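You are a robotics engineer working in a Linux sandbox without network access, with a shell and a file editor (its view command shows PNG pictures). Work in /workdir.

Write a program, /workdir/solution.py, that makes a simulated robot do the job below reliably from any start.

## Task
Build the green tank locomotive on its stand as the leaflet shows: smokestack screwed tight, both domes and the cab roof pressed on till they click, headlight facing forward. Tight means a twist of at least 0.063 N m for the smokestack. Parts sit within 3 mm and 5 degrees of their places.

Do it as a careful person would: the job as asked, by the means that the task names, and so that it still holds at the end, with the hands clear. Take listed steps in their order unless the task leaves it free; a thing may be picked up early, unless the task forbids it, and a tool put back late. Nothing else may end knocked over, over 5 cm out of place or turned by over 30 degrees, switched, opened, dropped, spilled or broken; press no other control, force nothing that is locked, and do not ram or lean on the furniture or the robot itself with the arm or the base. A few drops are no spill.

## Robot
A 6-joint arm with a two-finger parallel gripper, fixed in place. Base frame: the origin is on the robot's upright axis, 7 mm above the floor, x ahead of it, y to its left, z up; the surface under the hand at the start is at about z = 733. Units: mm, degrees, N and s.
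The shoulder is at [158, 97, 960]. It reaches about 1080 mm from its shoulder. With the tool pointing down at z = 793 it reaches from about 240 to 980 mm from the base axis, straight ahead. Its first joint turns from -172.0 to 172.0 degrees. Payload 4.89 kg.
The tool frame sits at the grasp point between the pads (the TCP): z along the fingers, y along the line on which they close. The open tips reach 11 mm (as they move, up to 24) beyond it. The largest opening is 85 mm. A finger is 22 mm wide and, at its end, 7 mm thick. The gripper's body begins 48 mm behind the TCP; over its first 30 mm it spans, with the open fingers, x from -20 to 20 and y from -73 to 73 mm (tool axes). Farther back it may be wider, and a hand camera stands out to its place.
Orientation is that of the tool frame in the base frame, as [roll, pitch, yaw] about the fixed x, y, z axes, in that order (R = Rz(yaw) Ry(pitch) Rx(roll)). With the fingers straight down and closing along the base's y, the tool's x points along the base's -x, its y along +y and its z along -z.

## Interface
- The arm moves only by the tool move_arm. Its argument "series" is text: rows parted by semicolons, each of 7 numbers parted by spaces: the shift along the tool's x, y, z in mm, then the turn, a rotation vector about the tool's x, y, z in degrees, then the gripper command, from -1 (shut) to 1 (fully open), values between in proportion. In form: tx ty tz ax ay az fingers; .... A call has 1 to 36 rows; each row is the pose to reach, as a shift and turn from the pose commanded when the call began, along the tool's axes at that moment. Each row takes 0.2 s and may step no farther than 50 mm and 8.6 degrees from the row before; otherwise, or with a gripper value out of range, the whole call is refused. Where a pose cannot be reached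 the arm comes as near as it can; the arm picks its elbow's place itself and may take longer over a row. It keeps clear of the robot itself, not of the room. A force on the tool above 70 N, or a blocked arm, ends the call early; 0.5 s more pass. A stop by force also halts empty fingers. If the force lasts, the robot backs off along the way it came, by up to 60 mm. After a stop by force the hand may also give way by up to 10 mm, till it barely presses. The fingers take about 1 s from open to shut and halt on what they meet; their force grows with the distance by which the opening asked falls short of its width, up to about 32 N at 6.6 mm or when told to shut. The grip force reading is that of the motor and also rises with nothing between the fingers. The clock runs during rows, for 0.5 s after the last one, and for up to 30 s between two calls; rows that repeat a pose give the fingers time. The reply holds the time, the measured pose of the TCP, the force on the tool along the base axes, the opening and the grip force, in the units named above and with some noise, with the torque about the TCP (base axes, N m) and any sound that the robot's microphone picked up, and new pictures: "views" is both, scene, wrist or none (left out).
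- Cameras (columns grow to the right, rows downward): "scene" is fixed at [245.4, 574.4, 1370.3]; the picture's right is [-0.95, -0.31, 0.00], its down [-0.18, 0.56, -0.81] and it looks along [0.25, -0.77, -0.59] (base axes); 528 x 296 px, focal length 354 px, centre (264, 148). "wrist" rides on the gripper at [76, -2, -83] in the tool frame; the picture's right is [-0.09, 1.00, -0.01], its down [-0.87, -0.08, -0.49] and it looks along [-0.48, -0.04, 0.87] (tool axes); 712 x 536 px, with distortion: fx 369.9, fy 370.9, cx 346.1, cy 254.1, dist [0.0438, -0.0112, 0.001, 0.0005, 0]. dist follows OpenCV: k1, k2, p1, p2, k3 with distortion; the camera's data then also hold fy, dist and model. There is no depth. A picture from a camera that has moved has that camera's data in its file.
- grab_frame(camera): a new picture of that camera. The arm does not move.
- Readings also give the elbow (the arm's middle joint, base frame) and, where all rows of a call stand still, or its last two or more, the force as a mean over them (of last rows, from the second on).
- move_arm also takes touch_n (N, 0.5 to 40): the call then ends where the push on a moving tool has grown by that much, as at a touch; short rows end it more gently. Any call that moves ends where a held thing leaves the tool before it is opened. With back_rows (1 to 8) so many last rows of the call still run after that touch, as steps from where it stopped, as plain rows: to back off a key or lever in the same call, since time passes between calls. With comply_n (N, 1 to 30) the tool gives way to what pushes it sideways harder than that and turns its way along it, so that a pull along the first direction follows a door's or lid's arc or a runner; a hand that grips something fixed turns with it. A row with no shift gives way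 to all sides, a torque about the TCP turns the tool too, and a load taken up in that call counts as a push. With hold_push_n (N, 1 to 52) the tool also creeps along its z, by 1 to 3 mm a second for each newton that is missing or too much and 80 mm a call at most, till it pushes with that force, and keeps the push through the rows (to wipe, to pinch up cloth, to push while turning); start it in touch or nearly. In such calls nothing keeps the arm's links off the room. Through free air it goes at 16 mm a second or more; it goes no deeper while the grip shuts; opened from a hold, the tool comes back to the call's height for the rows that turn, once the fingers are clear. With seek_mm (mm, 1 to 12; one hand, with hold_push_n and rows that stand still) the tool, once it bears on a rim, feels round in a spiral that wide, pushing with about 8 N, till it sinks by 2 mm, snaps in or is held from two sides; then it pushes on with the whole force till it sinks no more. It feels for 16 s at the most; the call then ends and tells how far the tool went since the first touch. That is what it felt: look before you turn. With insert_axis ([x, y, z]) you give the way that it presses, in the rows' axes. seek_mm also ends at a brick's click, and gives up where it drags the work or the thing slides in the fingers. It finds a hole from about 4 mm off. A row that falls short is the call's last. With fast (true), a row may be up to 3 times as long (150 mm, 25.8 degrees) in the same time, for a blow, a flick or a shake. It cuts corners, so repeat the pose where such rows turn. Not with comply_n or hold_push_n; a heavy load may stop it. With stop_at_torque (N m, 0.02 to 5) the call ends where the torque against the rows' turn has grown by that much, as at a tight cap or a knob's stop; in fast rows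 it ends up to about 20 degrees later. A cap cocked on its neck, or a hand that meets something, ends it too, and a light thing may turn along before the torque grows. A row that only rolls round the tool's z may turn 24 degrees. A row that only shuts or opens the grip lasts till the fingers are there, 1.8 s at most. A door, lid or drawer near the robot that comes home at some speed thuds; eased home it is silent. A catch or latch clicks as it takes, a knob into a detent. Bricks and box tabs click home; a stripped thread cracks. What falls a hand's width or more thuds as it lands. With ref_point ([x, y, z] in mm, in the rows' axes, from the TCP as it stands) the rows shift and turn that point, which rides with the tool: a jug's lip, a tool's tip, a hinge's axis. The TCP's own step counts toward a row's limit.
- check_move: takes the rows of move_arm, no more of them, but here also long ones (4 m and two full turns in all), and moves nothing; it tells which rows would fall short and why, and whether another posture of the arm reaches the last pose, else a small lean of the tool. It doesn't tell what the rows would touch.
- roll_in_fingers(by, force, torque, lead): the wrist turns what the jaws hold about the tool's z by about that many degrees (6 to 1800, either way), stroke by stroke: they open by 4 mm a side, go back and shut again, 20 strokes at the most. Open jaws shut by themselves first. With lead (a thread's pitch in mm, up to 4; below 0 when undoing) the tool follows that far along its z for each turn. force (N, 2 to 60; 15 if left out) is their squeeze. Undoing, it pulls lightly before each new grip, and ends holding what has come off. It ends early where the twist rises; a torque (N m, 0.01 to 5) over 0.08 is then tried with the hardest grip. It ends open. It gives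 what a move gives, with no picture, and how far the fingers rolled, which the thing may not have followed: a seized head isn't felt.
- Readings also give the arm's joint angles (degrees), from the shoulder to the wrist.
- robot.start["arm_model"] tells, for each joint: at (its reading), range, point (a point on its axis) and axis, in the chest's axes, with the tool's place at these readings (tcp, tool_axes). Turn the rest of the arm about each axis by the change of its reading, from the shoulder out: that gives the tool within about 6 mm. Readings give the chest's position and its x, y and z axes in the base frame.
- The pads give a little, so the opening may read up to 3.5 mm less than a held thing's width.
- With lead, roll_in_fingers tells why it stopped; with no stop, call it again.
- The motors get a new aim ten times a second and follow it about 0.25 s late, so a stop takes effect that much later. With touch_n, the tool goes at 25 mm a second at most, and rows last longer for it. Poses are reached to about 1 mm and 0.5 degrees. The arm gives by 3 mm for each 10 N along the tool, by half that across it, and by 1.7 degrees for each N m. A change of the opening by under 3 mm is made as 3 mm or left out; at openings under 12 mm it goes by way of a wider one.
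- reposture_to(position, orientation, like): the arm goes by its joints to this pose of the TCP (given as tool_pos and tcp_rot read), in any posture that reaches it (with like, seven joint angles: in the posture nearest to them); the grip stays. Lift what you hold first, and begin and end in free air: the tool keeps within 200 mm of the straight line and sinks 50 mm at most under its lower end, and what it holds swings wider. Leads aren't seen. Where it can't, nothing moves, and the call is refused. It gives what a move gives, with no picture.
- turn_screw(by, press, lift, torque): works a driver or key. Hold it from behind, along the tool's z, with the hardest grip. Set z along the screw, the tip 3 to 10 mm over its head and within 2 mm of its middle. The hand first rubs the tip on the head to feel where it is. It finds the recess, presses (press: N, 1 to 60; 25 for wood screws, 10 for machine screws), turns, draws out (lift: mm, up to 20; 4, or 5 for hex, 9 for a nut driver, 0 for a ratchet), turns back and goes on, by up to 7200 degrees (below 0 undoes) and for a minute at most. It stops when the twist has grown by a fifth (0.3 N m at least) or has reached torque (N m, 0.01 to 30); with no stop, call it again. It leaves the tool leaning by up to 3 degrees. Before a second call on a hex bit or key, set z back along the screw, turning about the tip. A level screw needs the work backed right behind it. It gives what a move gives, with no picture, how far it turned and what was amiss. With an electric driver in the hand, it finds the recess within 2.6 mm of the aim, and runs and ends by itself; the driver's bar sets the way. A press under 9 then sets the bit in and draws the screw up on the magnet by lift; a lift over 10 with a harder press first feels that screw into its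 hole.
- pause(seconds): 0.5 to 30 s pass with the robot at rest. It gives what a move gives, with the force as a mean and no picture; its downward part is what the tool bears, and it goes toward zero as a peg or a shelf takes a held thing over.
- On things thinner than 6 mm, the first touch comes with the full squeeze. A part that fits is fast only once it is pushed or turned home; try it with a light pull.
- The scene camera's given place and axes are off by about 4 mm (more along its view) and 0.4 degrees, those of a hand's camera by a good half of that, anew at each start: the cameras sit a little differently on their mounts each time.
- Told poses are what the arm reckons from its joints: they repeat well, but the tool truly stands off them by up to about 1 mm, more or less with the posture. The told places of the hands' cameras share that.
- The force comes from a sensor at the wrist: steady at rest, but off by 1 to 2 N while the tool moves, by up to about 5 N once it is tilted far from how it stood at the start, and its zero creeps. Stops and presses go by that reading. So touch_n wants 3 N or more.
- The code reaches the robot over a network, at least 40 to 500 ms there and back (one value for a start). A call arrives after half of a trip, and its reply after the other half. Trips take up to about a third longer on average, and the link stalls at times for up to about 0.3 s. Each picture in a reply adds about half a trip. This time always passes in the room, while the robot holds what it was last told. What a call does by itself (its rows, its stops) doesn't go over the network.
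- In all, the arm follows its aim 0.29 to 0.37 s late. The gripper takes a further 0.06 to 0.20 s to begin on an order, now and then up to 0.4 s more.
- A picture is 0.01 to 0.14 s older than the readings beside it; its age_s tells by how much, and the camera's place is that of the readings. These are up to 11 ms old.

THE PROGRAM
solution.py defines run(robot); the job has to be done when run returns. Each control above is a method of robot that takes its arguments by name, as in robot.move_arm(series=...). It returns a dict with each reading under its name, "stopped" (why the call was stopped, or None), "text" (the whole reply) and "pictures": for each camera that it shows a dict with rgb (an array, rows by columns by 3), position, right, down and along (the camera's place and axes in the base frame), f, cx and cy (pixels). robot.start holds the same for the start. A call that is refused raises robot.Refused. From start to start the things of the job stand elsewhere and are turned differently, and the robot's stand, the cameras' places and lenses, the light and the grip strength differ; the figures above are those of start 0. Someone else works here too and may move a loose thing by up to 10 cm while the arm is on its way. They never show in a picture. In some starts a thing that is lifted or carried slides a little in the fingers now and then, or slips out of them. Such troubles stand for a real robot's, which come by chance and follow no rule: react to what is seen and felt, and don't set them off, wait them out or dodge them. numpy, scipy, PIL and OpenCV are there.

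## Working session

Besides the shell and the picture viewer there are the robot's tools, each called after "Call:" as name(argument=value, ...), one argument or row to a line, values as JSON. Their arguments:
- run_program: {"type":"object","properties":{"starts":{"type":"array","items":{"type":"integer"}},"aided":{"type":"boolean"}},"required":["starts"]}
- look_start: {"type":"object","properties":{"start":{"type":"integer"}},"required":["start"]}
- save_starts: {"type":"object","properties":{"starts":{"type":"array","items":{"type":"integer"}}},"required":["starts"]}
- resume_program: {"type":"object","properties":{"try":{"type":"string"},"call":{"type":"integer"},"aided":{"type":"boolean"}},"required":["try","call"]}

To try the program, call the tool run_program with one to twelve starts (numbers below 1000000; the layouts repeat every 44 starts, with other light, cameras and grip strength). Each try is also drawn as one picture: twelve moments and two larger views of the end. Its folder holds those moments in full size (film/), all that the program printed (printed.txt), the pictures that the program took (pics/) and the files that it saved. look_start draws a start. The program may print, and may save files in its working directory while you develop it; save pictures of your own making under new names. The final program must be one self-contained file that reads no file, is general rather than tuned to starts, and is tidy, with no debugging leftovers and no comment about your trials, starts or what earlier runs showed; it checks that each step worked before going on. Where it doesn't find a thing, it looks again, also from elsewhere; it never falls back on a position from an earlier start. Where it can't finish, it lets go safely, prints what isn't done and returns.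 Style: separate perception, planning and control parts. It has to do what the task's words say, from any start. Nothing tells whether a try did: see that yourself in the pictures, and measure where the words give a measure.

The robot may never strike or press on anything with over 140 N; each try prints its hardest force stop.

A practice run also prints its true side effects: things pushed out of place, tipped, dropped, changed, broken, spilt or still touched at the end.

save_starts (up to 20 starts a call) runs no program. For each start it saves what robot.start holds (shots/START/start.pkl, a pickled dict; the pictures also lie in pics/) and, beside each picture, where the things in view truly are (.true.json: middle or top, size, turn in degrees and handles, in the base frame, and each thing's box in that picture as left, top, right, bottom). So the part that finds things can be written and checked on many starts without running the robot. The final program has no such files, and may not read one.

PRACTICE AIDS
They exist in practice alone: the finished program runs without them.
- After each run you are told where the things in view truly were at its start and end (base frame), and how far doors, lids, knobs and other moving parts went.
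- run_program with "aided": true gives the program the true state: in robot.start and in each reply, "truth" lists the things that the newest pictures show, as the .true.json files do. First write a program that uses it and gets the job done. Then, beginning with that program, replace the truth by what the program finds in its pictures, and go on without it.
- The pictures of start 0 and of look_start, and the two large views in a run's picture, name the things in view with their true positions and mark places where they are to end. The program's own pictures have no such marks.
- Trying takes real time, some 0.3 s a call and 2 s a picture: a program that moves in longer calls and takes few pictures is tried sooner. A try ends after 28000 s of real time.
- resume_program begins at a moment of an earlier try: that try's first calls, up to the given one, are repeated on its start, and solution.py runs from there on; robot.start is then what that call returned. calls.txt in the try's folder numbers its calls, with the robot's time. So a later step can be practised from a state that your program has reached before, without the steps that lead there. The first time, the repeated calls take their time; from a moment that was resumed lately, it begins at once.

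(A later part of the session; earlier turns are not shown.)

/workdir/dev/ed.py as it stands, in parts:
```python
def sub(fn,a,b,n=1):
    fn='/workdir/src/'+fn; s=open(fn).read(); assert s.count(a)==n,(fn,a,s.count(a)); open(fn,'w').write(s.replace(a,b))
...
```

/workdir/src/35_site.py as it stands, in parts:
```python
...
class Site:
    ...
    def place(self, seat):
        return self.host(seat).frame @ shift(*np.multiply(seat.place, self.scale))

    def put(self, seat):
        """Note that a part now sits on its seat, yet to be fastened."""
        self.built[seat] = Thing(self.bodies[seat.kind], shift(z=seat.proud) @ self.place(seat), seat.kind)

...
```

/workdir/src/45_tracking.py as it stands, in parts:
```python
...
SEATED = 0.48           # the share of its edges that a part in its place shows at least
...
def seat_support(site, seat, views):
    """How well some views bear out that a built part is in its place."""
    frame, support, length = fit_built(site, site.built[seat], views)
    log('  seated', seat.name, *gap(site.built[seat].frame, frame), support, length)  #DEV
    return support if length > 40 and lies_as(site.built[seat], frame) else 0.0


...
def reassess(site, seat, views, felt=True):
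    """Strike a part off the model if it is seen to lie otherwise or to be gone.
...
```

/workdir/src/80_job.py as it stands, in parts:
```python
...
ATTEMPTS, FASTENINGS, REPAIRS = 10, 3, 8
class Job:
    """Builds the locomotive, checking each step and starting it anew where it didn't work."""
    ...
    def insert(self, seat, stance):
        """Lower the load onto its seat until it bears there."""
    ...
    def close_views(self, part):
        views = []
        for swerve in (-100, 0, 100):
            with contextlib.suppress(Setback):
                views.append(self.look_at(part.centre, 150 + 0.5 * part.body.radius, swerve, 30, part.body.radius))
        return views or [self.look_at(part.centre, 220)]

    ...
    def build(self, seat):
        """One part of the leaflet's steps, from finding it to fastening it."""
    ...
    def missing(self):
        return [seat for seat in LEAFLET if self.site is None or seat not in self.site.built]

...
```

```bash
cd /workdir && wc -l src/*.py && cat src/80_job.py
```

```text
    13 src/00_head.py
   231 src/10_geometry.py
   241 src/20_kit.py
    33 src/25_hand.py
   254 src/30_perception.py
   274 src/35_site.py
   265 src/40_parts.py
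   170 src/45_tracking.py
    78 src/50_kinematics.py
   321 src/55_planning.py
   145 src/70_control.py
   475 src/80_job.py
  2500 total
# ======================================================================================
# Control: the job, step by step
# ======================================================================================

HOVER = 42.0            # mm between the hand and a part when it takes its last look
SQUEEZE = 8.0           # mm by which the fingers are told to close on a part
PLACING_LEAN = 25.0     # degrees that the hand may lean when it puts a part on the model
TIGHT = 0.12            # N m, well above the 0.063 that the smokestack needs
STEADYING_PUSH = 12.0   # N that keep the stand from turning along
THREAD_LEAD = 0.8       # mm for each turn
HARDEST_PRESS = 54.0    # N
CLICK = "snap", "click"
EASILY_KNOCKED = TANK, BUNKER, HEADLIGHT
ATTEMPTS, FASTENINGS, REPAIRS = 10, 3, 8


class Job:
    """Builds the locomotive, checking each step and starting it anew where it didn't work."""

    def __init__(self, robot):
        self.robot = robot
        self.planner = Planner(robot.start)
        self.arm = Arm(robot, self.planner.kinematics)
        self.correction = np.eye(4)
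        self.site = self.bearing = None
        self.load = None        # what the hand holds, in the tool's frame
        self.trail = None       # where the part in question was last known to be
        self.fastened = set()

    # ---------------------------------------------------------------- moving and looking

    def view(self):
        return View(self.arm.reading, correction=self.correction)

    def go(self, tools, look=True):
        """Move to the first of some poses that a free way leads to, and tell which."""
        arm = self.arm
        for tool in itertools.islice(tools, 8):
            for way in itertools.islice(self.planner.routes(arm.aim, tool, max(arm.width, arm.opening), self.load), 3):
                if arm.can_follow(way):
                    arm.follow(way, 1.0 if self.load is None else 0.6, look)
                    return tool
        raise Setback("the arm has no free way")

    def look_at(self, point, distance, swerve=0.0, slant=5.0, margin=150.0):
        self.arm.opening = FULL_OPENING
        self.go(self.planner.viewpoints(point, distance, self.bearing + swerve, slant, margin))
        return self.view()

    def survey(self, board, rows=(95, -75), swerve=0.0):
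        """Views of the whole board and its surroundings."""
        return [self.look_at(carry(board, (x * (-1) ** k, y, 0)), 310, swerve)
                for k, y in enumerate(rows) for x in (330, 110, -110, -330)]

    def explore(self):
        """Measure the workplace and list the parts that lie there."""
        views = [View(self.robot.start, camera) for camera in ("scene", "wrist")]
        for attempt in range(4):
            try:
                survey = self.measure_site(views, swerve=(0, 20, -20, 40)[attempt])
                look_over(self.site, survey, self.site.board.centre, (470, 290))
                log('found', [(t.kind.name, round(float(t.merit), 2)) for t in self.site.loose])  #DEV
                return
            except Setback as setback:
                log('SETBACK explore', setback)  #DEV
                self.back_off()
                self.planner.site, self.planner.floor = None, NOMINAL_SURFACE + 70
                views += self.look_round(attempt)
        raise Setback("the stand was not found")

    def look_round(self, attempt):
        """Views from high up in other directions."""
        high = pose(self.arm.tool[:3, :3], (*self.robot.start["tool_pos"][:2], NOMINAL_SURFACE + 380))
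        views = []
        for angle in (-60, 0, 60):
            with contextlib.suppress(Setback):
                self.go([pose(turn(Z, angle + 20 * attempt) @ DOWN, high[:3, 3])])
                views.append(self.view())
        return views

    def measure_site(self, views, swerve):
        """Find the board, the stand and the leaflet, and calibrate the hand's camera. Gives the survey's views."""
        planner, board = self.planner, find_board(views)
        if board is None:
            raise Setback("the board was not found")
        self.bearing = heading(-board[:3, 1])
        survey = self.survey(board, swerve=swerve)
        views += survey
        board, scale = fit_board(board, survey)
        stand, leaflet = find_stand(board, scale, survey), find_leaflet(board, scale, survey)
        if stand is None or leaflet is None:
            raise Setback("the stand or the leaflet was not found")
        planner.site, planner.floor = Site(stand, scale, leaflet), stand[2, 3] + TALLEST_PART + 5
        close = [self.look_at(carry(stand, (x, 0, 35)), *look) for x, *look in (
            (0, 170, 90, 43), (50, 140, 0, 48), (0, 200, 0, 0), (-50, 140, 0, 48), (0, 170, -90, 43), (0, 190, 180, 10))]
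        stand, scale, correction, support = calibrate(stand, scale, close + survey)
        log('calibrated', scale, correction[:3, 3], support)  #DEV
        if support < 0.35:
            raise Setback("the stand could not be measured")
        for view in survey:
            view.camera = view.told @ correction
        self.correction, self.site = correction, Site(stand, scale, leaflet)
        planner.site, planner.floor = self.site, self.site.table
        return survey

    # ---------------------------------------------------------------- finding a part

    def candidates(self, kind):
        return sorted((thing for thing in self.site.loose if thing.kind is kind), key=lambda thing: -thing.merit)

    def hunt(self, kind):
        """Look for a part round where it was last, then everywhere."""
        site, trail, self.trail = self.site, self.trail, None
        board = site.board.frame @ shift(y=BOARD_Y * site.scale)
        if trail is not None:
            centre = np.append(trail[:2], board[2, 3])
            look_over(site, [self.look_at(centre, 290, swerve, 12) for swerve in (-50, 50)], centre, (150, 150))
        for rows, swerve, half in (((110, -90), 25, (490, 310)), ((230, 0, -150), -25, (560, 400))):
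            if not self.candidates(kind):
                look_over(site, self.survey(board, rows, swerve), board[:3, 3], half)
        if trail is not None: log('  hunted', [(t.kind.name, round(float(t.merit), 2)) for t in site.loose])  #DEV

    def locate(self, kind, attempt):
        """A part of this kind, measured from close by together with its neighbours."""
        self.site.least_merit = LEAST_MERIT * max(0.65, 1 - 0.07 * attempt)
        self.hunt(kind)
        choices = self.candidates(kind)
        if not choices:
            raise Setback("it was not found")
        known = choices[attempt // 3 % len(choices)]
        self.trail, twist = known.centre, (0, 25, -25)[attempt % 3]
        views = [self.look_at(known.centre, 160 + 0.6 * known.body.radius, swerve + twist, 26, known.body.radius)
                 for swerve in (65, -65)]
        look_over(self.site, views, known.centre, (known.body.radius + 45,) * 2, known)
        for part in self.candidates(kind):
            if np.linalg.norm(part.centre - known.centre) < 25:
                log(' located', part.merit, self.site.on_board(part.centre)[0], part.frame[2, :3]); shot(views[0], part.body, part.frame, 'locate')  #DEV
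                return part
        raise Setback("it no longer lies where it was")

    # ---------------------------------------------------------------- handling a part

    def reach(self, tool):
        """Slip the open fingers over a part."""
        arm = self.arm
        if arm.slide(tool[:3, 3] - arm.aim[:3, 3], touch=6, careful=12) and gap(arm.tool, tool)[0] > 2:
            raise Setback("the fingers met something on their way to it")

    def take(self, part, plan):
        """Grip a part and lift it, making sure of where it sits in the hand."""
        arm, hold = self.arm, inverse(plan.take.part) @ plan.take.tool
        arm.opening, part.frame = plan.take.opening, plan.take.part
        self.go([plan.take.tool @ shift(z=-HOVER)])
        frame = find_again(self.site, part, self.view())
        if frame is None:
            shot(self.view(), part.body, part.frame, 'GONE')  #DEV
            raise Setback("it no longer lies where it was")
        tool = frame @ hold
        arm.follow([tool @ shift(z=-HOVER)])
        self.reach(tool)
        arm.grip(plan.width - SQUEEZE, look=True)
        log('  grip', plan.width, arm.width, arm.reading['finger_force'], arm.force, step_between(tool, arm.tool)[:3])  #DEV
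        if not arm.holding or abs(arm.width - plan.width) > 3.5:
            raise Setback("the fingers did not close on it")
        step = step_between(inverse(hold), inverse(arm.tool) @ frame, part.body.centre) * (1, 0, 1, 0, 1, 0)
        load = Thing(part.body, nudged(inverse(hold), step, carry(inverse(hold), part.body.centre)), part.kind)
        load.frame, support = find_in_hand(load, self.view(), (0.5, 0.4, 0.3, 0.7, 1, 1.5))
        if support < HELD:
            raise Setback("it does not sit in the fingers as planned")
        self.load = load
        self.site.remove(part)
        long = part.body.radius > LONG_PART
        arm.slide(TALLEST_PART * Z, touch=15, look=long)
        self.check_load()
        if long:
            self.inspect_load()

    def draw_out(self, part):
        """Fetch a small part out of a corner where no proper hold fits, and put it down in the open."""
        arm, stance = self.arm, self.planner.rough_hold(part, self.arm.tool)
        if stance is None:
            raise Setback("the hand cannot get at it")
        log(' DRAW out', stance.cost, stance.opening)  #DEV
        with self.trying(stance):
            arm.opening = stance.opening
            self.go([shift(z=HOVER) @ stance.tool], look=False)
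            self.reach(stance.tool)
            arm.grip(0)
            self.check_load()
        self.load = Thing(part.body, inverse(arm.tool) @ part.frame, part.kind)
        self.site.remove(part)
        self.back_off()

    def check_load(self):
        if not self.arm.holding:
            raise Setback("it slipped out of the fingers")

    def inspect_load(self):
        """See how the load sits in the hand. Where that can't be made out, it is given slack from then on."""
        self.check_load()
        load, view = self.load, self.view()
        load.frame, support = find_in_hand(load, view, (0.15, 0.15, 0.15, 0.3, 0.3, 0.3))
        load.slack = 0.6 * load.body.radius * (support < HELD)
        return view

    def hover(self, goal, height):
        """Carry the load to above a goal and look at it there; a long one is looked at higher up first."""
        load = self.load
        for leeway in [0.6 * load.body.radius] * (load.body.radius > LONG_PART) + [0]:
            self.go([shift(z=height + max(leeway, load.slack)) @ goal @ inverse(load.frame)])
            view = self.inspect_load()
        return view

    def let_go(self, opening):
        self.arm.grip(opening)
        self.trail = self.load = None
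        self.arm.slide(-HOVER * self.arm.aim[:3, 2], touch=15)

    def set_down(self, stance):
        """Put the load down on the board."""
        arm, load = self.arm, self.load
        self.hover(stance.part, TALLEST_PART)
        tool = stance.part @ inverse(load.frame)
        arm.follow([shift(z=TALLEST_PART + load.slack) @ tool], pace=0.5)
        arm.sink(tool[2, 3] - 8, touch=4, careful=20)
        if arm.tool[2, 3] > tool[2, 3] + 10:
            arm.sink(tool[2, 3], touch=8, careful=0)
        log('  set down', arm.tool[2, 3] - tool[2, 3])  #DEV
        self.check_load()
        self.site.loose.append(Thing(load.body, stance.part, load.kind, slack=1.5, merit=1.0))
        if arm.tool[2, 3] > tool[2, 3] + 10 + load.slack:
            raise Setback("something lies where it was to be put down")
        self.let_go(stance.opening)

    def insert(self, seat, stance):
        """Lower the load onto its seat until it bears there."""
        arm, site, catches = self.arm, self.site, []
        for _ in range(3):
            view = self.hover(stance.part, seat.depth + 8)
            goal = find_host(site, seat, self.load, view) @ inverse(site.host(seat).frame) @ stance.part
            tool = shift(z=seat.proud) @ goal @ inverse(self.load.frame)
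            if self.load.slack or self.planner.hand_gaps(tool, stance.opening, site.model).min() < -0.5:
                raise Setback("it has shifted in the fingers")
            arm.follow([shift(z=seat.depth + 5) @ tool], pace=0.5)
            if self.lower(tool, catches):
                site.put(seat)
                return self.let_go(stance.opening)
            arm.slide(Z * (tool[2, 3] + seat.depth + 10 - arm.aim[2, 3]), touch=25)
        site.misfits.add(seat.kind)
        raise Setback("it would not go on")

    def lower(self, tool, catches):
        """Go down to a pose by touch, trying a little aside wherever the load catches. Tells whether it got there."""
        arm, home = self.arm, tool[:3, 3]
        arm.sounds.clear()
        arm.sink(home[2] - 4, touch=4)
        for _ in range(7):
            catch = arm.tool[:3, 3] - home
            log('  lowered', catch @ self.site.stand.frame[:3, :3], arm.force, arm.sounds[-1])  #DEV
            self.check_load()
            if catch[2] < 1.6 or arm.heard(*CLICK):
                return True
            catches.append(catch)
            arm.hop(home + likeliest_spot(catches))
            if not arm.sink(home[2] + catch[2] - 2.2, touch=3.5) or arm.tool[2, 3] < home[2] + catch[2] - 1:
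                arm.sink(home[2] - 4, touch=4)
        arm.sink(home[2] - 4, touch=8)
        log('  pushed', (arm.tool[:3, 3] - home) @ self.site.stand.frame[:3, :3], arm.force, arm.sounds[-1])  #DEV
        return arm.tool[2, 3] < home[2] + 2.5 or arm.heard(*CLICK)

    # ---------------------------------------------------------------- fastening

    def press(self, part):
        """Press on a part with the shut fingertips until it clicks."""
        arm, top = self.arm, carry(part.frame, Z * part.body.high[2])
        if arm.heard(*CLICK):
            return
        arm.grip(0)
        self.go(self.planner.above(top + Z * (tip_reach(0) + 8), 0, arm.tool), look=False)
        if arm.slide(-13 * Z, touch=4, careful=13):
            for _ in range(10):
                missing = HARDEST_PRESS - arm.force[2]
                if missing < 2 or arm.heard(*CLICK):
                    break
                arm.slide(-Z * np.clip(missing / 3, 1.2, 4), touch=30, careful=4)
            log('  pressed', arm.force, arm.heard('snap'), arm.tool[2, 3] - top[2] - tip_reach(0))  #DEV
        arm.send([shift(z=z) @ arm.aim for z in (5, 10, 15, 20, 30, 40, 50, 50)])
        if not arm.heard(*CLICK):
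            raise Setback("it was not heard to click")

    def screw(self, part):
        """Spin a part down its thread with a light grip, until it withstands a slow, firm twist."""
        arm, width = self.arm, 2 * part.body.high[1]
        point = carry(part.frame, Z * (0.35 * part.body.high[2] + tip_reach(width)))
        arm.opening = width + 12
        tool = shift(z=-30) @ self.go(self.planner.above(point + 30 * Z, arm.opening, arm.tool))
        tool[:2, 3] = fit_built(self.site, part, [self.view()])[0][:2, 3]
        arm.follow([shift(z=20) @ tool])
        if arm.sink(tool[2, 3], touch=6, careful=0):
            raise Setback("the fingers met something on their way to it")
        for force in (5, 5, 5, 6, 7, 8, 9, 9):
            arm.roll(480, force, torque=0.008 * force, lead=THREAD_LEAD)
            log('  rolled', arm.reading['stopped'], arm.reading['fingers rolled'], arm.tool[:3, 3] - tool[:3, 3], arm.sounds[-1])  #DEV
            tight = arm.twist(width - SQUEEZE, TIGHT, STEADYING_PUSH) and not arm.heard("crack")
            if tight or arm.heard("crack"):
                break
        arm.slide(HOVER * Z, touch=15)
        if not tight:
            raise Setback("it did not come tight")

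    def fasten(self, seat):
        part = self.site.built[seat]
        (self.screw if seat.fastening == "thread" else self.press)(part)
        part.frame = self.site.place(seat)
        self.fastened.add(seat)

    # ---------------------------------------------------------------- checking

    def close_views(self, part):
        views = []
        for swerve in (-100, 0, 100):
            with contextlib.suppress(Setback):
                views.append(self.look_at(part.centre, 150 + 0.5 * part.body.radius, swerve, 30, part.body.radius))
        return views or [self.look_at(part.centre, 220)]

    def front_views(self, part):
        backward = heading(-part.frame[:3, 0]) - self.bearing
        return [self.look_at(part.centre, 150, backward + swerve, 48, part.body.radius) for swerve in (-35, 10)]

    def review(self, seats):
        """Measure the model's place anew and check some of its parts, and all that are easily knocked off."""
        site = self.site
        views = [self.look_at(carry(site.stand.frame, 55 * Z), 190, swerve, 33) for swerve in (58, -58)]
        site.move_model(find_model(site, views))
        for seat, part in list(site.built.items()):
            if (not site.carries(seat) and (seat in seats or seat.kind in EASILY_KNOCKED)
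                    and seat_support(site, seat, views) < SEATED):
                reassess(site, seat, self.close_views(part))
                if seat not in site.built:
                    self.trail = part.centre

    # ---------------------------------------------------------------- the steps

    @contextlib.contextmanager
    def trying(self, stance):
        """Have the planner remember a stance that led to a setback."""
        try:
            yield
        except Setback:
            self.planner.failures.append(stance.tool)
            raise

    def put_on(self, seat, attempt):
        """Bring a part to its seat, by way of an open spot if it has to be held differently."""
        arm, planner, site = self.arm, self.planner, self.site
        for _ in range(5):
            part = self.locate(seat.kind, attempt)
            direct = planner.transfer(part, site.place(seat) @ alike(seat.kind), arm.tool, PLACING_LEAN)
            plan = direct or planner.regrasp(part, arm.tool)
            if plan is None:
                part, plan = planner.clear_round(part, arm.tool) or (part, None)
            if plan is None:
                self.draw_out(part)
                continue
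            log(' plan' if direct else ' regrasp', plan.width, plan.take.cost, plan.leave.cost, plan.take.opening, plan.leave.opening, (inverse(plan.take.part) @ plan.take.tool)[:3, 2:].T.ravel())  #DEV
            with self.trying(plan.take):
                self.take(part, plan)
            with self.trying(plan.leave):
                if direct:
                    return self.insert(seat, plan.leave)
                self.set_down(plan.leave)
        raise Setback("it could not be turned the right way up")

    def undo_after(self, seat):
        """Take off the parts of later steps that come off freely, to make room and to keep the leaflet's order."""
        site = self.site
        for other in [other for other in reversed(site.built) if other.step > seat.step and other not in self.fastened]:
            part = site.built[other]
            if not site.carries(other) and (plan := self.planner.regrasp(part, self.arm.tool)):
                log(' undo', other.name)  #DEV
                self.take(part, plan)
                self.set_down(plan.leave)

    def back_off(self):
        """After a setback: get clear of the work, with nothing in the hand."""
        arm = self.arm
        arm.rest(3)
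        if self.load is not None and not arm.holding:
            self.trail, self.load = carry(arm.tool, self.load.centre), None
        if self.load is None and arm.holding:
            arm.grip(arm.width + 8)
        if self.planner.room(arm.tool, arm.width, self.load).min() < 15:
            arm.slide(HOVER * (-arm.tool[:3, 2] if self.load is None else Z), touch=30)
        if self.load is not None:
            stance = self.planner.way_out(self.load, arm.width, arm.tool)
            if stance is None:
                raise Setback("there is no room to put it down")
            self.set_down(stance)

    def recover(self, seat):
        """After a setback: see how things stand. A part that was lost over its seat may have dropped into it."""
        site = self.site
        carried = self.load is not None and self.load.kind is seat.kind
        self.back_off()
        self.review([seat])
        if (carried and seat not in site.built and self.trail is not None
                and np.linalg.norm((self.trail - site.place(seat)[:3, 3])[:2]) < 25):
            site.put(seat)
            reassess(site, seat, self.close_views(site.built[seat]), felt=False)

    def build(self, seat):
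        """One part of the leaflet's steps, from finding it to fastening it."""
        site, reason, fastenings = self.site, None, 0
        for attempt in range(ATTEMPTS):
            log(seat.name, attempt, 'call', self.robot.n, self.arm.reading['time_s'])  #DEV
            try:
                if reason:
                    self.recover(seat)
                if seat not in site.built:
                    self.fastened.discard(seat)
                    self.undo_after(seat)
                    self.put_on(seat, attempt)
                    self.review([seat])
                if seat in site.built and seat.kind is HEADLIGHT:
                    check_heading(site, seat, self.front_views(site.built[seat]))
                if seat in site.built and seat.fastening and seat not in self.fastened and fastenings < FASTENINGS:
                    fastenings += 1
                    self.fasten(seat)
                    self.review([seat])
                if seat in site.built:
                    return
                raise Setback("it was not seen in its place")
            except Setback as setback:
                log('SETBACK', setback)  #DEV
                reason = setback
        raise Setback(f"the {seat.name} could not be put on: {reason}")

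    def assemble(self):
        """Always see to the first part that isn't in its place, and look the whole model over at the end."""
        for _ in range(len(LEAFLET) + REPAIRS):
            self.build(self.missing[0])
            if not self.missing:
                self.review([seat for seat in LEAFLET if seat.host])
            if not self.missing:
                return

    @property
    def missing(self):
        return [seat for seat in LEAFLET if self.site is None or seat not in self.site.built]

    def withdraw(self):
        for _ in range(3):
            with contextlib.suppress(Setback):
                self.back_off()
                if self.site:
                    self.look_at(carry(self.site.stand.frame, (0, 0, 60)), 330, 0, 42)
                return

    def run(self):
        faults = []
        try:
            self.explore()
            self.assemble()
        except Setback as setback:
            faults.append(str(setback))
        self.withdraw()
        faults += [f"the {seat.name} is not fastened" for seat in LEAFLET
                   if seat.fastening and seat not in self.fastened and seat not in self.missing]
        if self.missing:
            faults.append("still to be put on: " + ", ".join(seat.name for seat in self.missing))
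        print("Not done: " + "; ".join(faults) + "." if faults else "The locomotive is built.")


def run(robot):
    Job(robot).run()
```

```bash
cd /workdir && cat src/45_tracking.py && cat dev/exp_cock.py dev/build.py
```

```text
# ======================================================================================
# Perception: keeping track of the parts on the table, in the hand and on the model
# ======================================================================================

SEATED = 0.48           # the share of its edges that a part in its place shows at least
HELD = 0.35             # the same for a part in the fingers, which hide and shade it
LONG_PART = 50.0        # mm from the middle to the end of a part that may swing down in the fingers


def look_over(site, views, centre, half, doubted=None):
    """Bring the list of loose parts up to date round a centre; a doubted one is also sought anew."""
    search = Search(site, views)

    def updated(thing):
        return search.refine(thing.kind, [Belief(thing.frame, (1.5, 1.5, 0.4, 0.7, 0.7, 3))])

    for thing in (thing for thing in site.loose if thing is not doubted):
        if (np.linalg.norm(thing.centre - centre) < max(half) + thing.body.radius
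                and any(view.shows(thing.centre) for view in views)):
            thing = updated(thing)
        if thing.merit > 0.7 * site.least_merit:
            search.accept(thing)
    if doubted is None:
        site.loose = search.run(site.wanted, centre, half)
        return
    level, propped = updated(doubted), search.refine_freely(doubted)
    log('  former', level.merit, propped.merit, gap(level.frame, propped.frame))  #DEV
    former = propped if propped.merit > level.merit + 0.08 else level
    site.loose = search.run(site.wanted, centre, half)
    rivals = [thing for thing in site.loose if thing.overlaps(former)]
    outlined = edge_support(former.body, former.frame, views, placed(site.model))[0] > SEATED
    if (former.merit > (0.3 if outlined else 0.85) * site.least_merit
            and all(standing(site, former) > 1.1 * standing(site, rival) for rival in rivals)):
        site.loose = [thing for thing in site.loose if thing not in rivals] + [former]


def find_again(site, part, view):
    """A loose part's exact pose from a close view; None if it no longer lies there."""
    others = placed(thing for thing in site.model + site.loose if thing is not part)
    frame = fit_edges(part.body, Belief(part.frame, (1.5, 1.5, 0.3, 0.7, 0.7, 2)), [view], (2, 1.2, 0.8), others)
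    return frame if edge_support(part.body, frame, [view], others)[0] > 0.42 else None


def find_in_hand(load, view, spread):
    """A held part's pose in the tool's frame, allowing that it has sunk, slid or swung, and its edges' support."""
    body, axes = load.body, view.tool[:3, :3]
    pads = view.tool @ shift(z=tip_reach(view.opening) - 8)
    most = np.array([4, 8, min(20, 500 / body.radius)])

    def fit(frame, spread, reaches, doubt):
        frame = fit_edges(body, Belief(frame, spread, axes), [view], reaches)
        return frame, edge_support(body, frame, [view])[0], doubt

    def best_of(slides):
        rivals = pads @ poses(slides[:, :2] @ (X, Z), slides[:, 2:] * Y) @ inverse(pads) @ still
        return rivals[(score(rivals) - 0.06 * np.linalg.norm(slides / most, axis=1)).argmax()]

    fits = [fit(view.tool @ load.frame, spread, (1.2, 0.8, 0.6), 0)]
    still = fits[0][0]
    score = edge_score(body, still, [view], 7)
    sunk = best_of(np.outer(np.linspace(0, 8, 33), (-axes[2, 0], -axes[2, 2], 0)))
    slid = best_of(most * list(itertools.product(*(np.linspace(-1, 1, n) for n in (9, 29, 21)))))
    fits += [fit(sunk, (0.2, 0.2, 0.4, 0.4, 0.5, 0.4), (1, 0.6), 0.08), fit(slid, (0.4, 0.2, 0.4, 0.5, 1, 0.5), (1, 0.6), 0.22)]
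    if body.radius > LONG_PART and fits[0][1] < SEATED:
        for pivot, angle in itertools.product((pads @ shift(x) for x in (-PAD_HALF, 0, PAD_HALF)), range(-40, 41, 4)):
            swung = pivot @ turned(Y, angle) @ inverse(pivot) @ still
            fits.append(fit(swung, (1.5, 0.3, 1.5, 0.7, 3, 0.5), (2, 1.2, 0.8), 0.12))
    frame, support, _ = max(fits, key=lambda fit: fit[1] - fit[2])
    log('  hand', *[step_between(load.frame, inverse(view.tool) @ f, body.centre) * (1, 1, 1, 57, 57, 57) for f in (still, frame if _ else fits[2][0])], (fits[0][1], fits[1][1], max(f[1] for f in fits[2:])), {0: '', 0.08: 'SUNK'}.get(_, 'SLID'))  #DEV
    shot(view, body, frame, 'hand' + {0: '', 0.08: ' SUNK'}.get(_, ' SLID'))  #DEV
    return inverse(view.tool) @ frame, support


def find_model(site, views):
    """The model's pose. It is loose on the board, so its dark shape is also sought farther round."""
    former = site.stand.frame
    body = Body([replace(solid, corners=carry(inverse(former) @ thing.frame, solid.corners))
                 for thing in site.model for solid in thing.body.solids], spacing=4)
    shades = [(2 * ramp(view.brightness / np.exp(site.mat.mean()), 0.7, 0.45) - 1) * view.free for view in views]

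    def darkness(frames):
        return sum(view.read(shade, carry(frames, body.wire[::7])).mean(axis=1) for view, shade in zip(views, shades))

    def search(frame, score, reach):
        best = climb(lambda trials: score(level_poses(frame, trials)), (reach, reach, 0.001, 0.4 * reach), 10, 150)[0]
        return level_poses(frame, best[None])[0]

    def fit(frame):
        frame = fit_edges(body, Belief(frame, (1, 1, 0.003, 0.001, 0.001, 1)), views, (2, 1.2, 0.8))
        log('  model', (step_between(former, frame) * (1, 1, 1, 57, 57, 57))[[0, 1, 5]], *edge_support(body, frame, views))  #DEV
        return Thing(body, frame, merit=edge_support(body, frame, views)[0])

    fits = [fit(former)]
    if fits[0].merit < SEATED or max(gap(fits[0].frame, former)) > 0.8:
        pushed = search(former, darkness, 25)
        for frame in (former, *(pushed @ shift(x) for x in range(-36, 37, 12))):
            fits.append(fit(search(frame, edge_score(body, frame, views, 12), 6)))
    return max(fits, key=lambda thing: thing.merit).frame


def find_host(site, seat, load, view):
    """The pose of what a seat is on, as seen from the hand that hovers over it."""
    host = site.host(seat)
    others = [*placed(thing for thing in site.model if thing is not host), (load.body, view.tool @ load.frame)]
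    spread = (0.4, 0.4, 0.15, 0.1, 0.1, 0.2) if host is site.stand else (0.5, 0.6, 0.15, 0.2, 0.15, 0.8)
    frame = fit_edges(host.body, Belief(host.frame, spread, host.frame[:3, :3]), [view], (2, 1.3, 0.8), others)
    log('  host', step_between(host.frame, frame) * (1, 1, 1, 57, 57, 57), edge_support(host.body, frame, [view], others))  #DEV
    return frame


def lies_as(part, frame):
    """Whether a pose is as good as a part's own."""
    kind, body = part.kind, part.body
    if kind.spin is None:
        angle = min(gap(frame, twin)[1] for twin in part.frame @ alike(kind))
    else:
        angle = min(angle_between(frame[:3, kind.spin], twin[:3, kind.spin]) for twin in part.frame @ alike(kind))
    return np.linalg.norm(carry(frame, body.centre) - part.centre) < 2.8 and angle < max(4.5, 140 / body.radius)


def fit_built(site, part, views):
    """A built part's exact pose, the share of its edges that the views bear out, and their length."""
    others = placed(thing for thing in site.model if thing is not part)
    frame = fit_edges(part.body, Belief(part.frame, (0.7, 0.7, 0.7, 1.5, 1.5, 1.5)), views, (2, 1.2, 0.8), others)
    shot(views[-1], part.body, frame, 'seated', others)  #DEV
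    return frame, *edge_support(part.body, frame, views, others)


def seat_support(site, seat, views):
    """How well some views bear out that a built part is in its place."""
    frame, support, length = fit_built(site, site.built[seat], views)
    log('  seated', seat.name, *gap(site.built[seat].frame, frame), support, length)  #DEV
    return support if length > 40 and lies_as(site.built[seat], frame) else 0.0


def check_heading(site, seat, views):
    """Strike a part off the model if its colours show it to sit a quarter or half turn round on its square peg."""
    part = site.built.pop(seat)
    search, frame = Search(site, views), fit_built(site, part, views)[0]
    rivals = [search.rate(seat.kind, frame @ turned(Z, angle)) for angle in (0, 90, 180, 270)]
    best = max(rivals, key=search.explained)
    log('  heading', [(round(float(t.merit), 2), round(search.explained(t))) for t in rivals])  #DEV
    if best.merit > rivals[0].merit and search.explained(best) > 1.15 * search.explained(rivals[0]):
        site.loose.append(best)
    else:
        site.built[seat] = part


def reassess(site, seat, views, felt=True):
    """Strike a part off the model if it is seen to lie otherwise or to be gone.

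    One that was not felt to go home also has to show its edges in the right place.
    """
    support, part = seat_support(site, seat, views), site.built.pop(seat)
    search = Search(site, views)
    colour = search.colour_score(part.body, part.frame, 300)(part.frame[None])[0]
    asides = [0 * X] if support > 0.33 else [0 * X, X, -X, Y, -Y]
    cocked = [search.refine_freely(replace(part, frame=part.frame @ shift(*aside * min(16, part.body.radius / 2))))
              for aside in asides]
    for thing in cocked:
        thing.merit = edge_support(part.body, thing.frame, views, placed(site.model))[0]
    for thing in site.loose:
        search.accept(thing)
    rivals = [*cocked, *search.run([seat.kind], part.centre, (60, 60))[len(site.loose):]]
    best = max(rivals, key=lambda thing: thing.merit)
    log('  REASSESS', support, colour, [(round(float(t.merit), 2), np.round(gap(t.frame, part.frame), 1)) for t in rivals]); shot(views[0], part.body, best.frame, 'rival', placed(site.model))  #DEV
    if best.merit > max(SEATED, support + 0.12) and not lies_as(part, best.frame):
        site.loose.append(best)
    elif colour > -0.2 and (felt or support > SEATED):
        site.built[seat] = part
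def _as(self):
    seat=self.missing[0]; self.site.put(seat); reassess(self.site, seat, self.close_views(self.site.built[seat]), felt=False); self.trail=self.site.place(seat)[:3,3]; self.build(seat)
Job.assemble=_as; ATTEMPTS=3
"""python dev/build.py [extra.py ...]: concatenate src (and dev extras) into solution.py"""
import glob,sys
def source(extras=()):
    return '\n\n'.join(open(f).read() for f in sorted(glob.glob('/workdir/src/*.py'))+list(extras))
if __name__=='__main__':
    s=source(sys.argv[1:])
    if not sys.argv[1:]: s=''.join(l for l in s.splitlines(True) if '#DEV' not in l)
    compile(s,'solution.py','exec'); open('/workdir/solution.py','w').write(s); print(len(s.splitlines()),'lines')
```

```bash
cd /workdir && python - <<'E'
import sys; sys.path.insert(0,'dev')
from ed import sub
sub('src/45_tracking.py','''    """Strike a part off the model if it is seen to lie otherwise or to be gone.

    One that''','''    """Strike a part off the model if it is seen to lie otherwise or to be gone. Tells whether it was seen at all.

    One that''')
sub('src/45_tracking.py','''        site.loose.append(best)
    elif colour > -0.2 and (felt or support > SEATED):
        site.built[seat] = part
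''','''        site.loose.append(best)
        return True
    if colour > -0.2 and (felt or support > SEATED):
        site.built[seat] = part
    return seat in site.built
''')
sub('src/80_job.py','''                    and seat_support(site, seat, views) < SEATED):
                reassess(site, seat, self.close_views(part))
                if seat not in site.built:
                    self.trail = part.centre
''','''                    and seat_support(site, seat, views) < SEATED and not reassess(site, seat, self.close_views(part))):
                self.trail = part.centre
''')
sub('src/80_job.py','''            reassess(site, seat, self.close_views(site.built[seat]), felt=False)
''','''            if reassess(site, seat, self.close_views(site.built[seat]), felt=False):
                self.trail = None
''')
E
cat > dev/exp_cock.py <<'E'
def _as(self):
    seat=self.missing[0]; self.site.put(seat)
    self.trail=None if reassess(self.site, seat, self.close_views(self.site.built[seat]), felt=False) else self.site.place(seat)[:3,3]
    self.build(seat)
Job.assemble=_as; ATTEMPTS=4
E
python dev/build.py dev/record.py dev/exp_cock.py; cat dev/record.py; ls; ls tries 2>/dev/null | tail -20
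```

```text
2593 lines
import pickle as _pk, time as _tm, traceback as _tb
_LOG=open('log.txt','w'); _REC=open('rec.pkl','wb'); _T0=_tm.time(); np.set_printoptions(precision=2,suppress=True,linewidth=200)
def log(*a): print(*a,file=_LOG,flush=True)
class Recorder:
    def __init__(s,robot):
        s.robot=robot; s.Refused=robot.Refused; s.n=0; s.start=robot.start; s.save('start',{},robot.start)
    def save(s,name,kw,r):
        q=dict(r)
        if q.get('pictures'): q['pictures']={c:{k:v for k,v in p.items() if k!='rgb'} for c,p in q['pictures'].items()}
        _pk.dump((s.n,name,kw,q),_REC); _REC.flush()
    def __getattr__(s,name):
        def call(**kw):
            s.n+=1
            try: r=getattr(s.robot,name)(**kw)
            except s.Refused as e:
                s.save(name,kw,{'refused':str(e)}); log(s.n,'REFUSED',name,e); raise
            s.save(name,kw,r); return r
        return call
_SHOTS=[]
def log(*a): print(*[round(float(v),2) if isinstance(v,(float,np.floating)) else np.array(v) if isinstance(v,tuple) else v for v in a],file=_LOG,flush=True)
def shot(view,body,frame,tag,others=(),n=200):
    im=(255*(view.rgb[:,:,::-1]/255)**0.75).astype(np.uint8)
    p=view.pixels(carry(frame,body.corners)); p=np.clip(p,0,view.size); c=(p.min(0)+p.max(0))/2; z=n/((p.max(0)-p.min(0)).max()*1.2+40)
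    A=np.array([[z,0,n/2-c[0]*z],[0,z,n/2-c[1]*z]]); im=np.ascontiguousarray(cv2.warpAffine(im,A,(n,n),flags=cv2.INTER_AREA))
    o=Outline(view,body,frame,3,others)
    if len(o.points):
        for p,w in list(zip(o.pixels@A[:,:2].T+A[:,2],o.residuals(frame,1)[3]))[::2]: cv2.circle(im,tuple((p*8).astype(int)),4,(255,255,0) if w>0.25 else (0,0,255),-1,cv2.LINE_AA,3)
    cv2.putText(im,f'{_ROBOT.n} {tag}',(2,12),0,0.45,(255,0,255),1); _SHOTS.append(im)
def _sheets():
    for k in range(0,len(_SHOTS),48):
        L=_SHOTS[k:k+48]; L=L+[L[0]*0]*(-len(L)%8); cv2.imwrite(f'sheet{k//48}.jpg',np.vstack([np.hstack(L[i:i+8]) for i in range(0,len(L),8)]))
_run=run
def run(robot):
    global _ROBOT
    _ROBOT=Recorder(robot)
    try: _run(_ROBOT)
    except Exception: log(_tb.format_exc()); print(_tb.format_exc()[-600:])
    finally: import resource; _m=resource.getrusage(0); _sheets(); log('END',_ROBOT.n,_tm.time()-_T0,'MB',_m.ru_maxrss//1000,'cpu',_m.ru_utime)
import glob as _gl
_K={k.name:k for k in LARGEST_FIRST}; _S={s.name:s for s in LEAFLET}
_build,_explore,_init=Job.build,Job.explore,Job.__init__
def _b(self,seat):
    s=self.site
    _pk.dump(dict(t=self.arm.reading['time_s'],C=self.correction,bearing=self.bearing,F=s.stand.frame,B=s.board.frame,fast=[k.name for k in self.fastened],scale=s.scale,L=s.leaflet.frame,opening=self.arm.opening,start=self.first,
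        loose=[(t.kind.name,t.frame,t.merit) for t in s.loose],built=[(k.name,t.frame) for k,t in s.built.items()],mat=s.mat,wood=s.wood,pos=self.arm.reading['tool_pos']),open(f'state_{self.robot.n}.pkl','wb'))
    return _build(self,seat)
def _i(self,robot):
    self.state=None; self.first={k:v for k,v in robot.start.items() if k!='pictures'}
    if robot.start['time_s']>0:
        for f in sorted(_gl.glob('/workdir/runs/*/state_*.pkl'))[::-1]:
            d=_pk.load(open(f,'rb'))
            if abs(d['t']-robot.start['time_s'])<3 and np.allclose(d['pos'],robot.start['tool_pos'],atol=1.5): self.state=d; break
        real=robot.start; robot.start=self.first=self.state['start']; _init(self,robot); self.arm.reading=robot.start=real; self.arm.aim=self.arm.tool
    else:
        self.first['pictures']={c:{k:v for k,v in p.items() if k!='rgb'} for c,p in robot.start['pictures'].items()}; _init(self,robot)
def _e(self):
    d=self.state
    if d is None: return _explore(self)
    s=Site(d.get('B',d['F']),d['scale'],Thing(Body([box(PAPER, LEAFLET_HALF, (-LEAFLET_HEIGHT, 0), (-4, 0))], spacing=8),d['L'],slack=4)); s.mat,s.wood=d['mat'],d['wood']; s.stand.frame=d['F']; self.fastened={_S[n] for n in d.get('fast',[n for n,f in d['built'] if _S[n].fastening])}
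    s.loose=[Thing(s.bodies[_K[n]],f,_K[n],1.5,m) for n,f,m in d['loose']]; s.built={_S[n]:Thing(s.bodies[_S[n].kind],f,_S[n].kind) for n,f in d['built']}
    self.planner.site=self.site=s; self.planner.floor=s.table; self.correction=d['C']; self.bearing=d['bearing']; self.arm.opening=d['opening']
Job.build,Job.explore,Job.__init__=_b,_e,_i
dev
pics
runs
shots
solution.py
src
start0
tmpTraceback (most recent call last):
  File "<stdin>", line 3, in <module>
  File "/workdir/dev/ed.py", line 2, in sub
    fn='/workdir/src/'+fn; s=open(fn).read(); assert s.count(a)==n,(fn,a,s.count(a)); open(fn,'w').write(s.replace(a,b))
                             ~~~~^^^^
FileNotFoundError: [Errno 2] No such file or directory: '/workdir/src/src/45_tracking.py'
```

```bash
cd /workdir && grep -c "Tells whether it was seen at all" src/45_tracking.py; python - <<'E'
import sys; sys.path.insert(0,'dev')
from ed import sub
sub('45_tracking.py','''    """Strike a part off the model if it is seen to lie otherwise or to be gone.

    One that''','''    """Strike a part off the model if it is seen to lie otherwise or to be gone. Tells whether it was seen at all.

    One that''')
sub('45_tracking.py','''        site.loose.append(best)
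    elif colour > -0.2 and (felt or support > SEATED):
        site.built[seat] = part
''','''        site.loose.append(best)
        return True
    if colour > -0.2 and (felt or support > SEATED):
        site.built[seat] = part
    return seat in site.built
''')
sub('80_job.py','''                    and seat_support(site, seat, views) < SEATED):
                reassess(site, seat, self.close_views(part))
                if seat not in site.built:
                    self.trail = part.centre
''','''                    and seat_support(site, seat, views) < SEATED and not reassess(site, seat, self.close_views(part))):
                self.trail = part.centre
''')
sub('80_job.py','''            reassess(site, seat, self.close_views(site.built[seat]), felt=False)
''','''            if reassess(site, seat, self.close_views(site.built[seat]), felt=False):
                self.trail = None
''')
E
cat dev/exp_cock.py; python dev/build.py dev/record.py dev/exp_cock.py; grep -n "reassess" solution.py; ls runs | tail -8
```

```text
0
def _as(self):
    seat=self.missing[0]; self.site.put(seat)
    self.trail=None if reassess(self.site, seat, self.close_views(self.site.built[seat]), felt=False) else self.site.place(seat)[:3,3]
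    self.build(seat)
Job.assemble=_as; ATTEMPTS=4
2594 lines
1474:def reassess(site, seat, views, felt=True):
2386:                    and seat_support(site, seat, views) < SEATED and not reassess(site, seat, self.close_views(part))):
2456:            if reassess(site, seat, self.close_views(site.built[seat]), felt=False):
2592:    self.trail=None if reassess(self.site, seat, self.close_views(self.site.built[seat]), felt=False) else self.site.place(seat)[:3,3]
033_start29
034_start0
034_start11
034_start13
034_start3
034_start4
034_start9
035_start13
```

Call:
resume_program(
  try="034_start13",
  call=143,
)

```text
start 13: the program ran to its end; ended at 468 s after 44 calls; force stops 0; side effects: none; picture: runs/036_start13/film.png
truly, at the start (base frame, mm): red driving wheelset middle [430.0, 126.0, 749.0], turned -139.0 degrees; red driving wheelset middle [620.0, 159.0, 753.0], turned -112.0 degrees; red driving wheelset middle [543.0, 255.0, 753.0], turned 176.0 degrees; can motor middle [402.0, -42.0, 757.0], turned -156.0 degrees; cylinder block middle [442.0, 50.0, 749.0], turned 14.0 degrees; running board middle [465.0, -81.0, 750.0], turned -111.0 degrees; side tank middle [581.0, 284.0, 753.0], turned 103.0 degrees; side tank middle [543.0, 110.0, 753.0], turned -174.0 degrees; green boiler middle [584.0, -380.0, 760.0], turned -11.0 degrees; green cab middle [481.0, -287.0, 762.0], turned -60.0 degrees; coal bunker middle [634.0, -197.0, 752.0], turned 25.0 degrees; cab roof middle [438.0, -394.0, 747.0], turned 58.0 degrees; smokestack middle [442.0, -322.0, 747.0], turned 70.0 degrees; green sand dome middle [388.0, -137.0, 747.0], turned -5.0 degrees; brass steam dome middle [355.0, -217.0, 749.0], turned -1.0 degrees; locomotive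 frame stand middle [582.0, -85.0, 768.0], turned -105.0 degrees
truly, at the end (base frame, mm): red driving wheelset middle [592.0, -47.0, 770.0], turned 75.0 degrees; red driving wheelset middle [583.0, -80.0, 770.0], turned -105.0 degrees; red driving wheelset middle [574.0, -113.0, 770.0], turned 75.0 degrees; can motor middle [402.0, -42.0, 757.0], turned -156.0 degrees; cylinder block middle [599.0, -18.0, 775.0], turned 75.0 degrees; running board middle [465.0, -81.0, 750.0], turned -111.0 degrees; side tank middle [581.0, 284.0, 753.0], turned 103.0 degrees; side tank middle [543.0, 110.0, 753.0], turned -174.0 degrees; green boiler middle [584.0, -380.0, 760.0], turned -11.0 degrees; green cab middle [481.0, -287.0, 762.0], turned -60.0 degrees; coal bunker middle [634.0, -197.0, 752.0], turned 25.0 degrees; cab roof middle [438.0, -394.0, 747.0], turned 58.0 degrees; smokestack middle [445.0, -323.0, 747.0], turned -7.0 degrees; green sand dome middle [388.0, -137.0, 747.0], turned -5.0 degrees; brass steam dome middle [355.0, -217.0, 749.0], turned -1.0 degrees; locomotive frame stand middle [582.0, -84.0, 768.0], turned -105.0 degrees
Not done: still to be put on: motor, running board, left side tank, right side tank, boiler, cab, coal bunker, smokestack, sand dome, steam dome, cab roof, headlight.
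```

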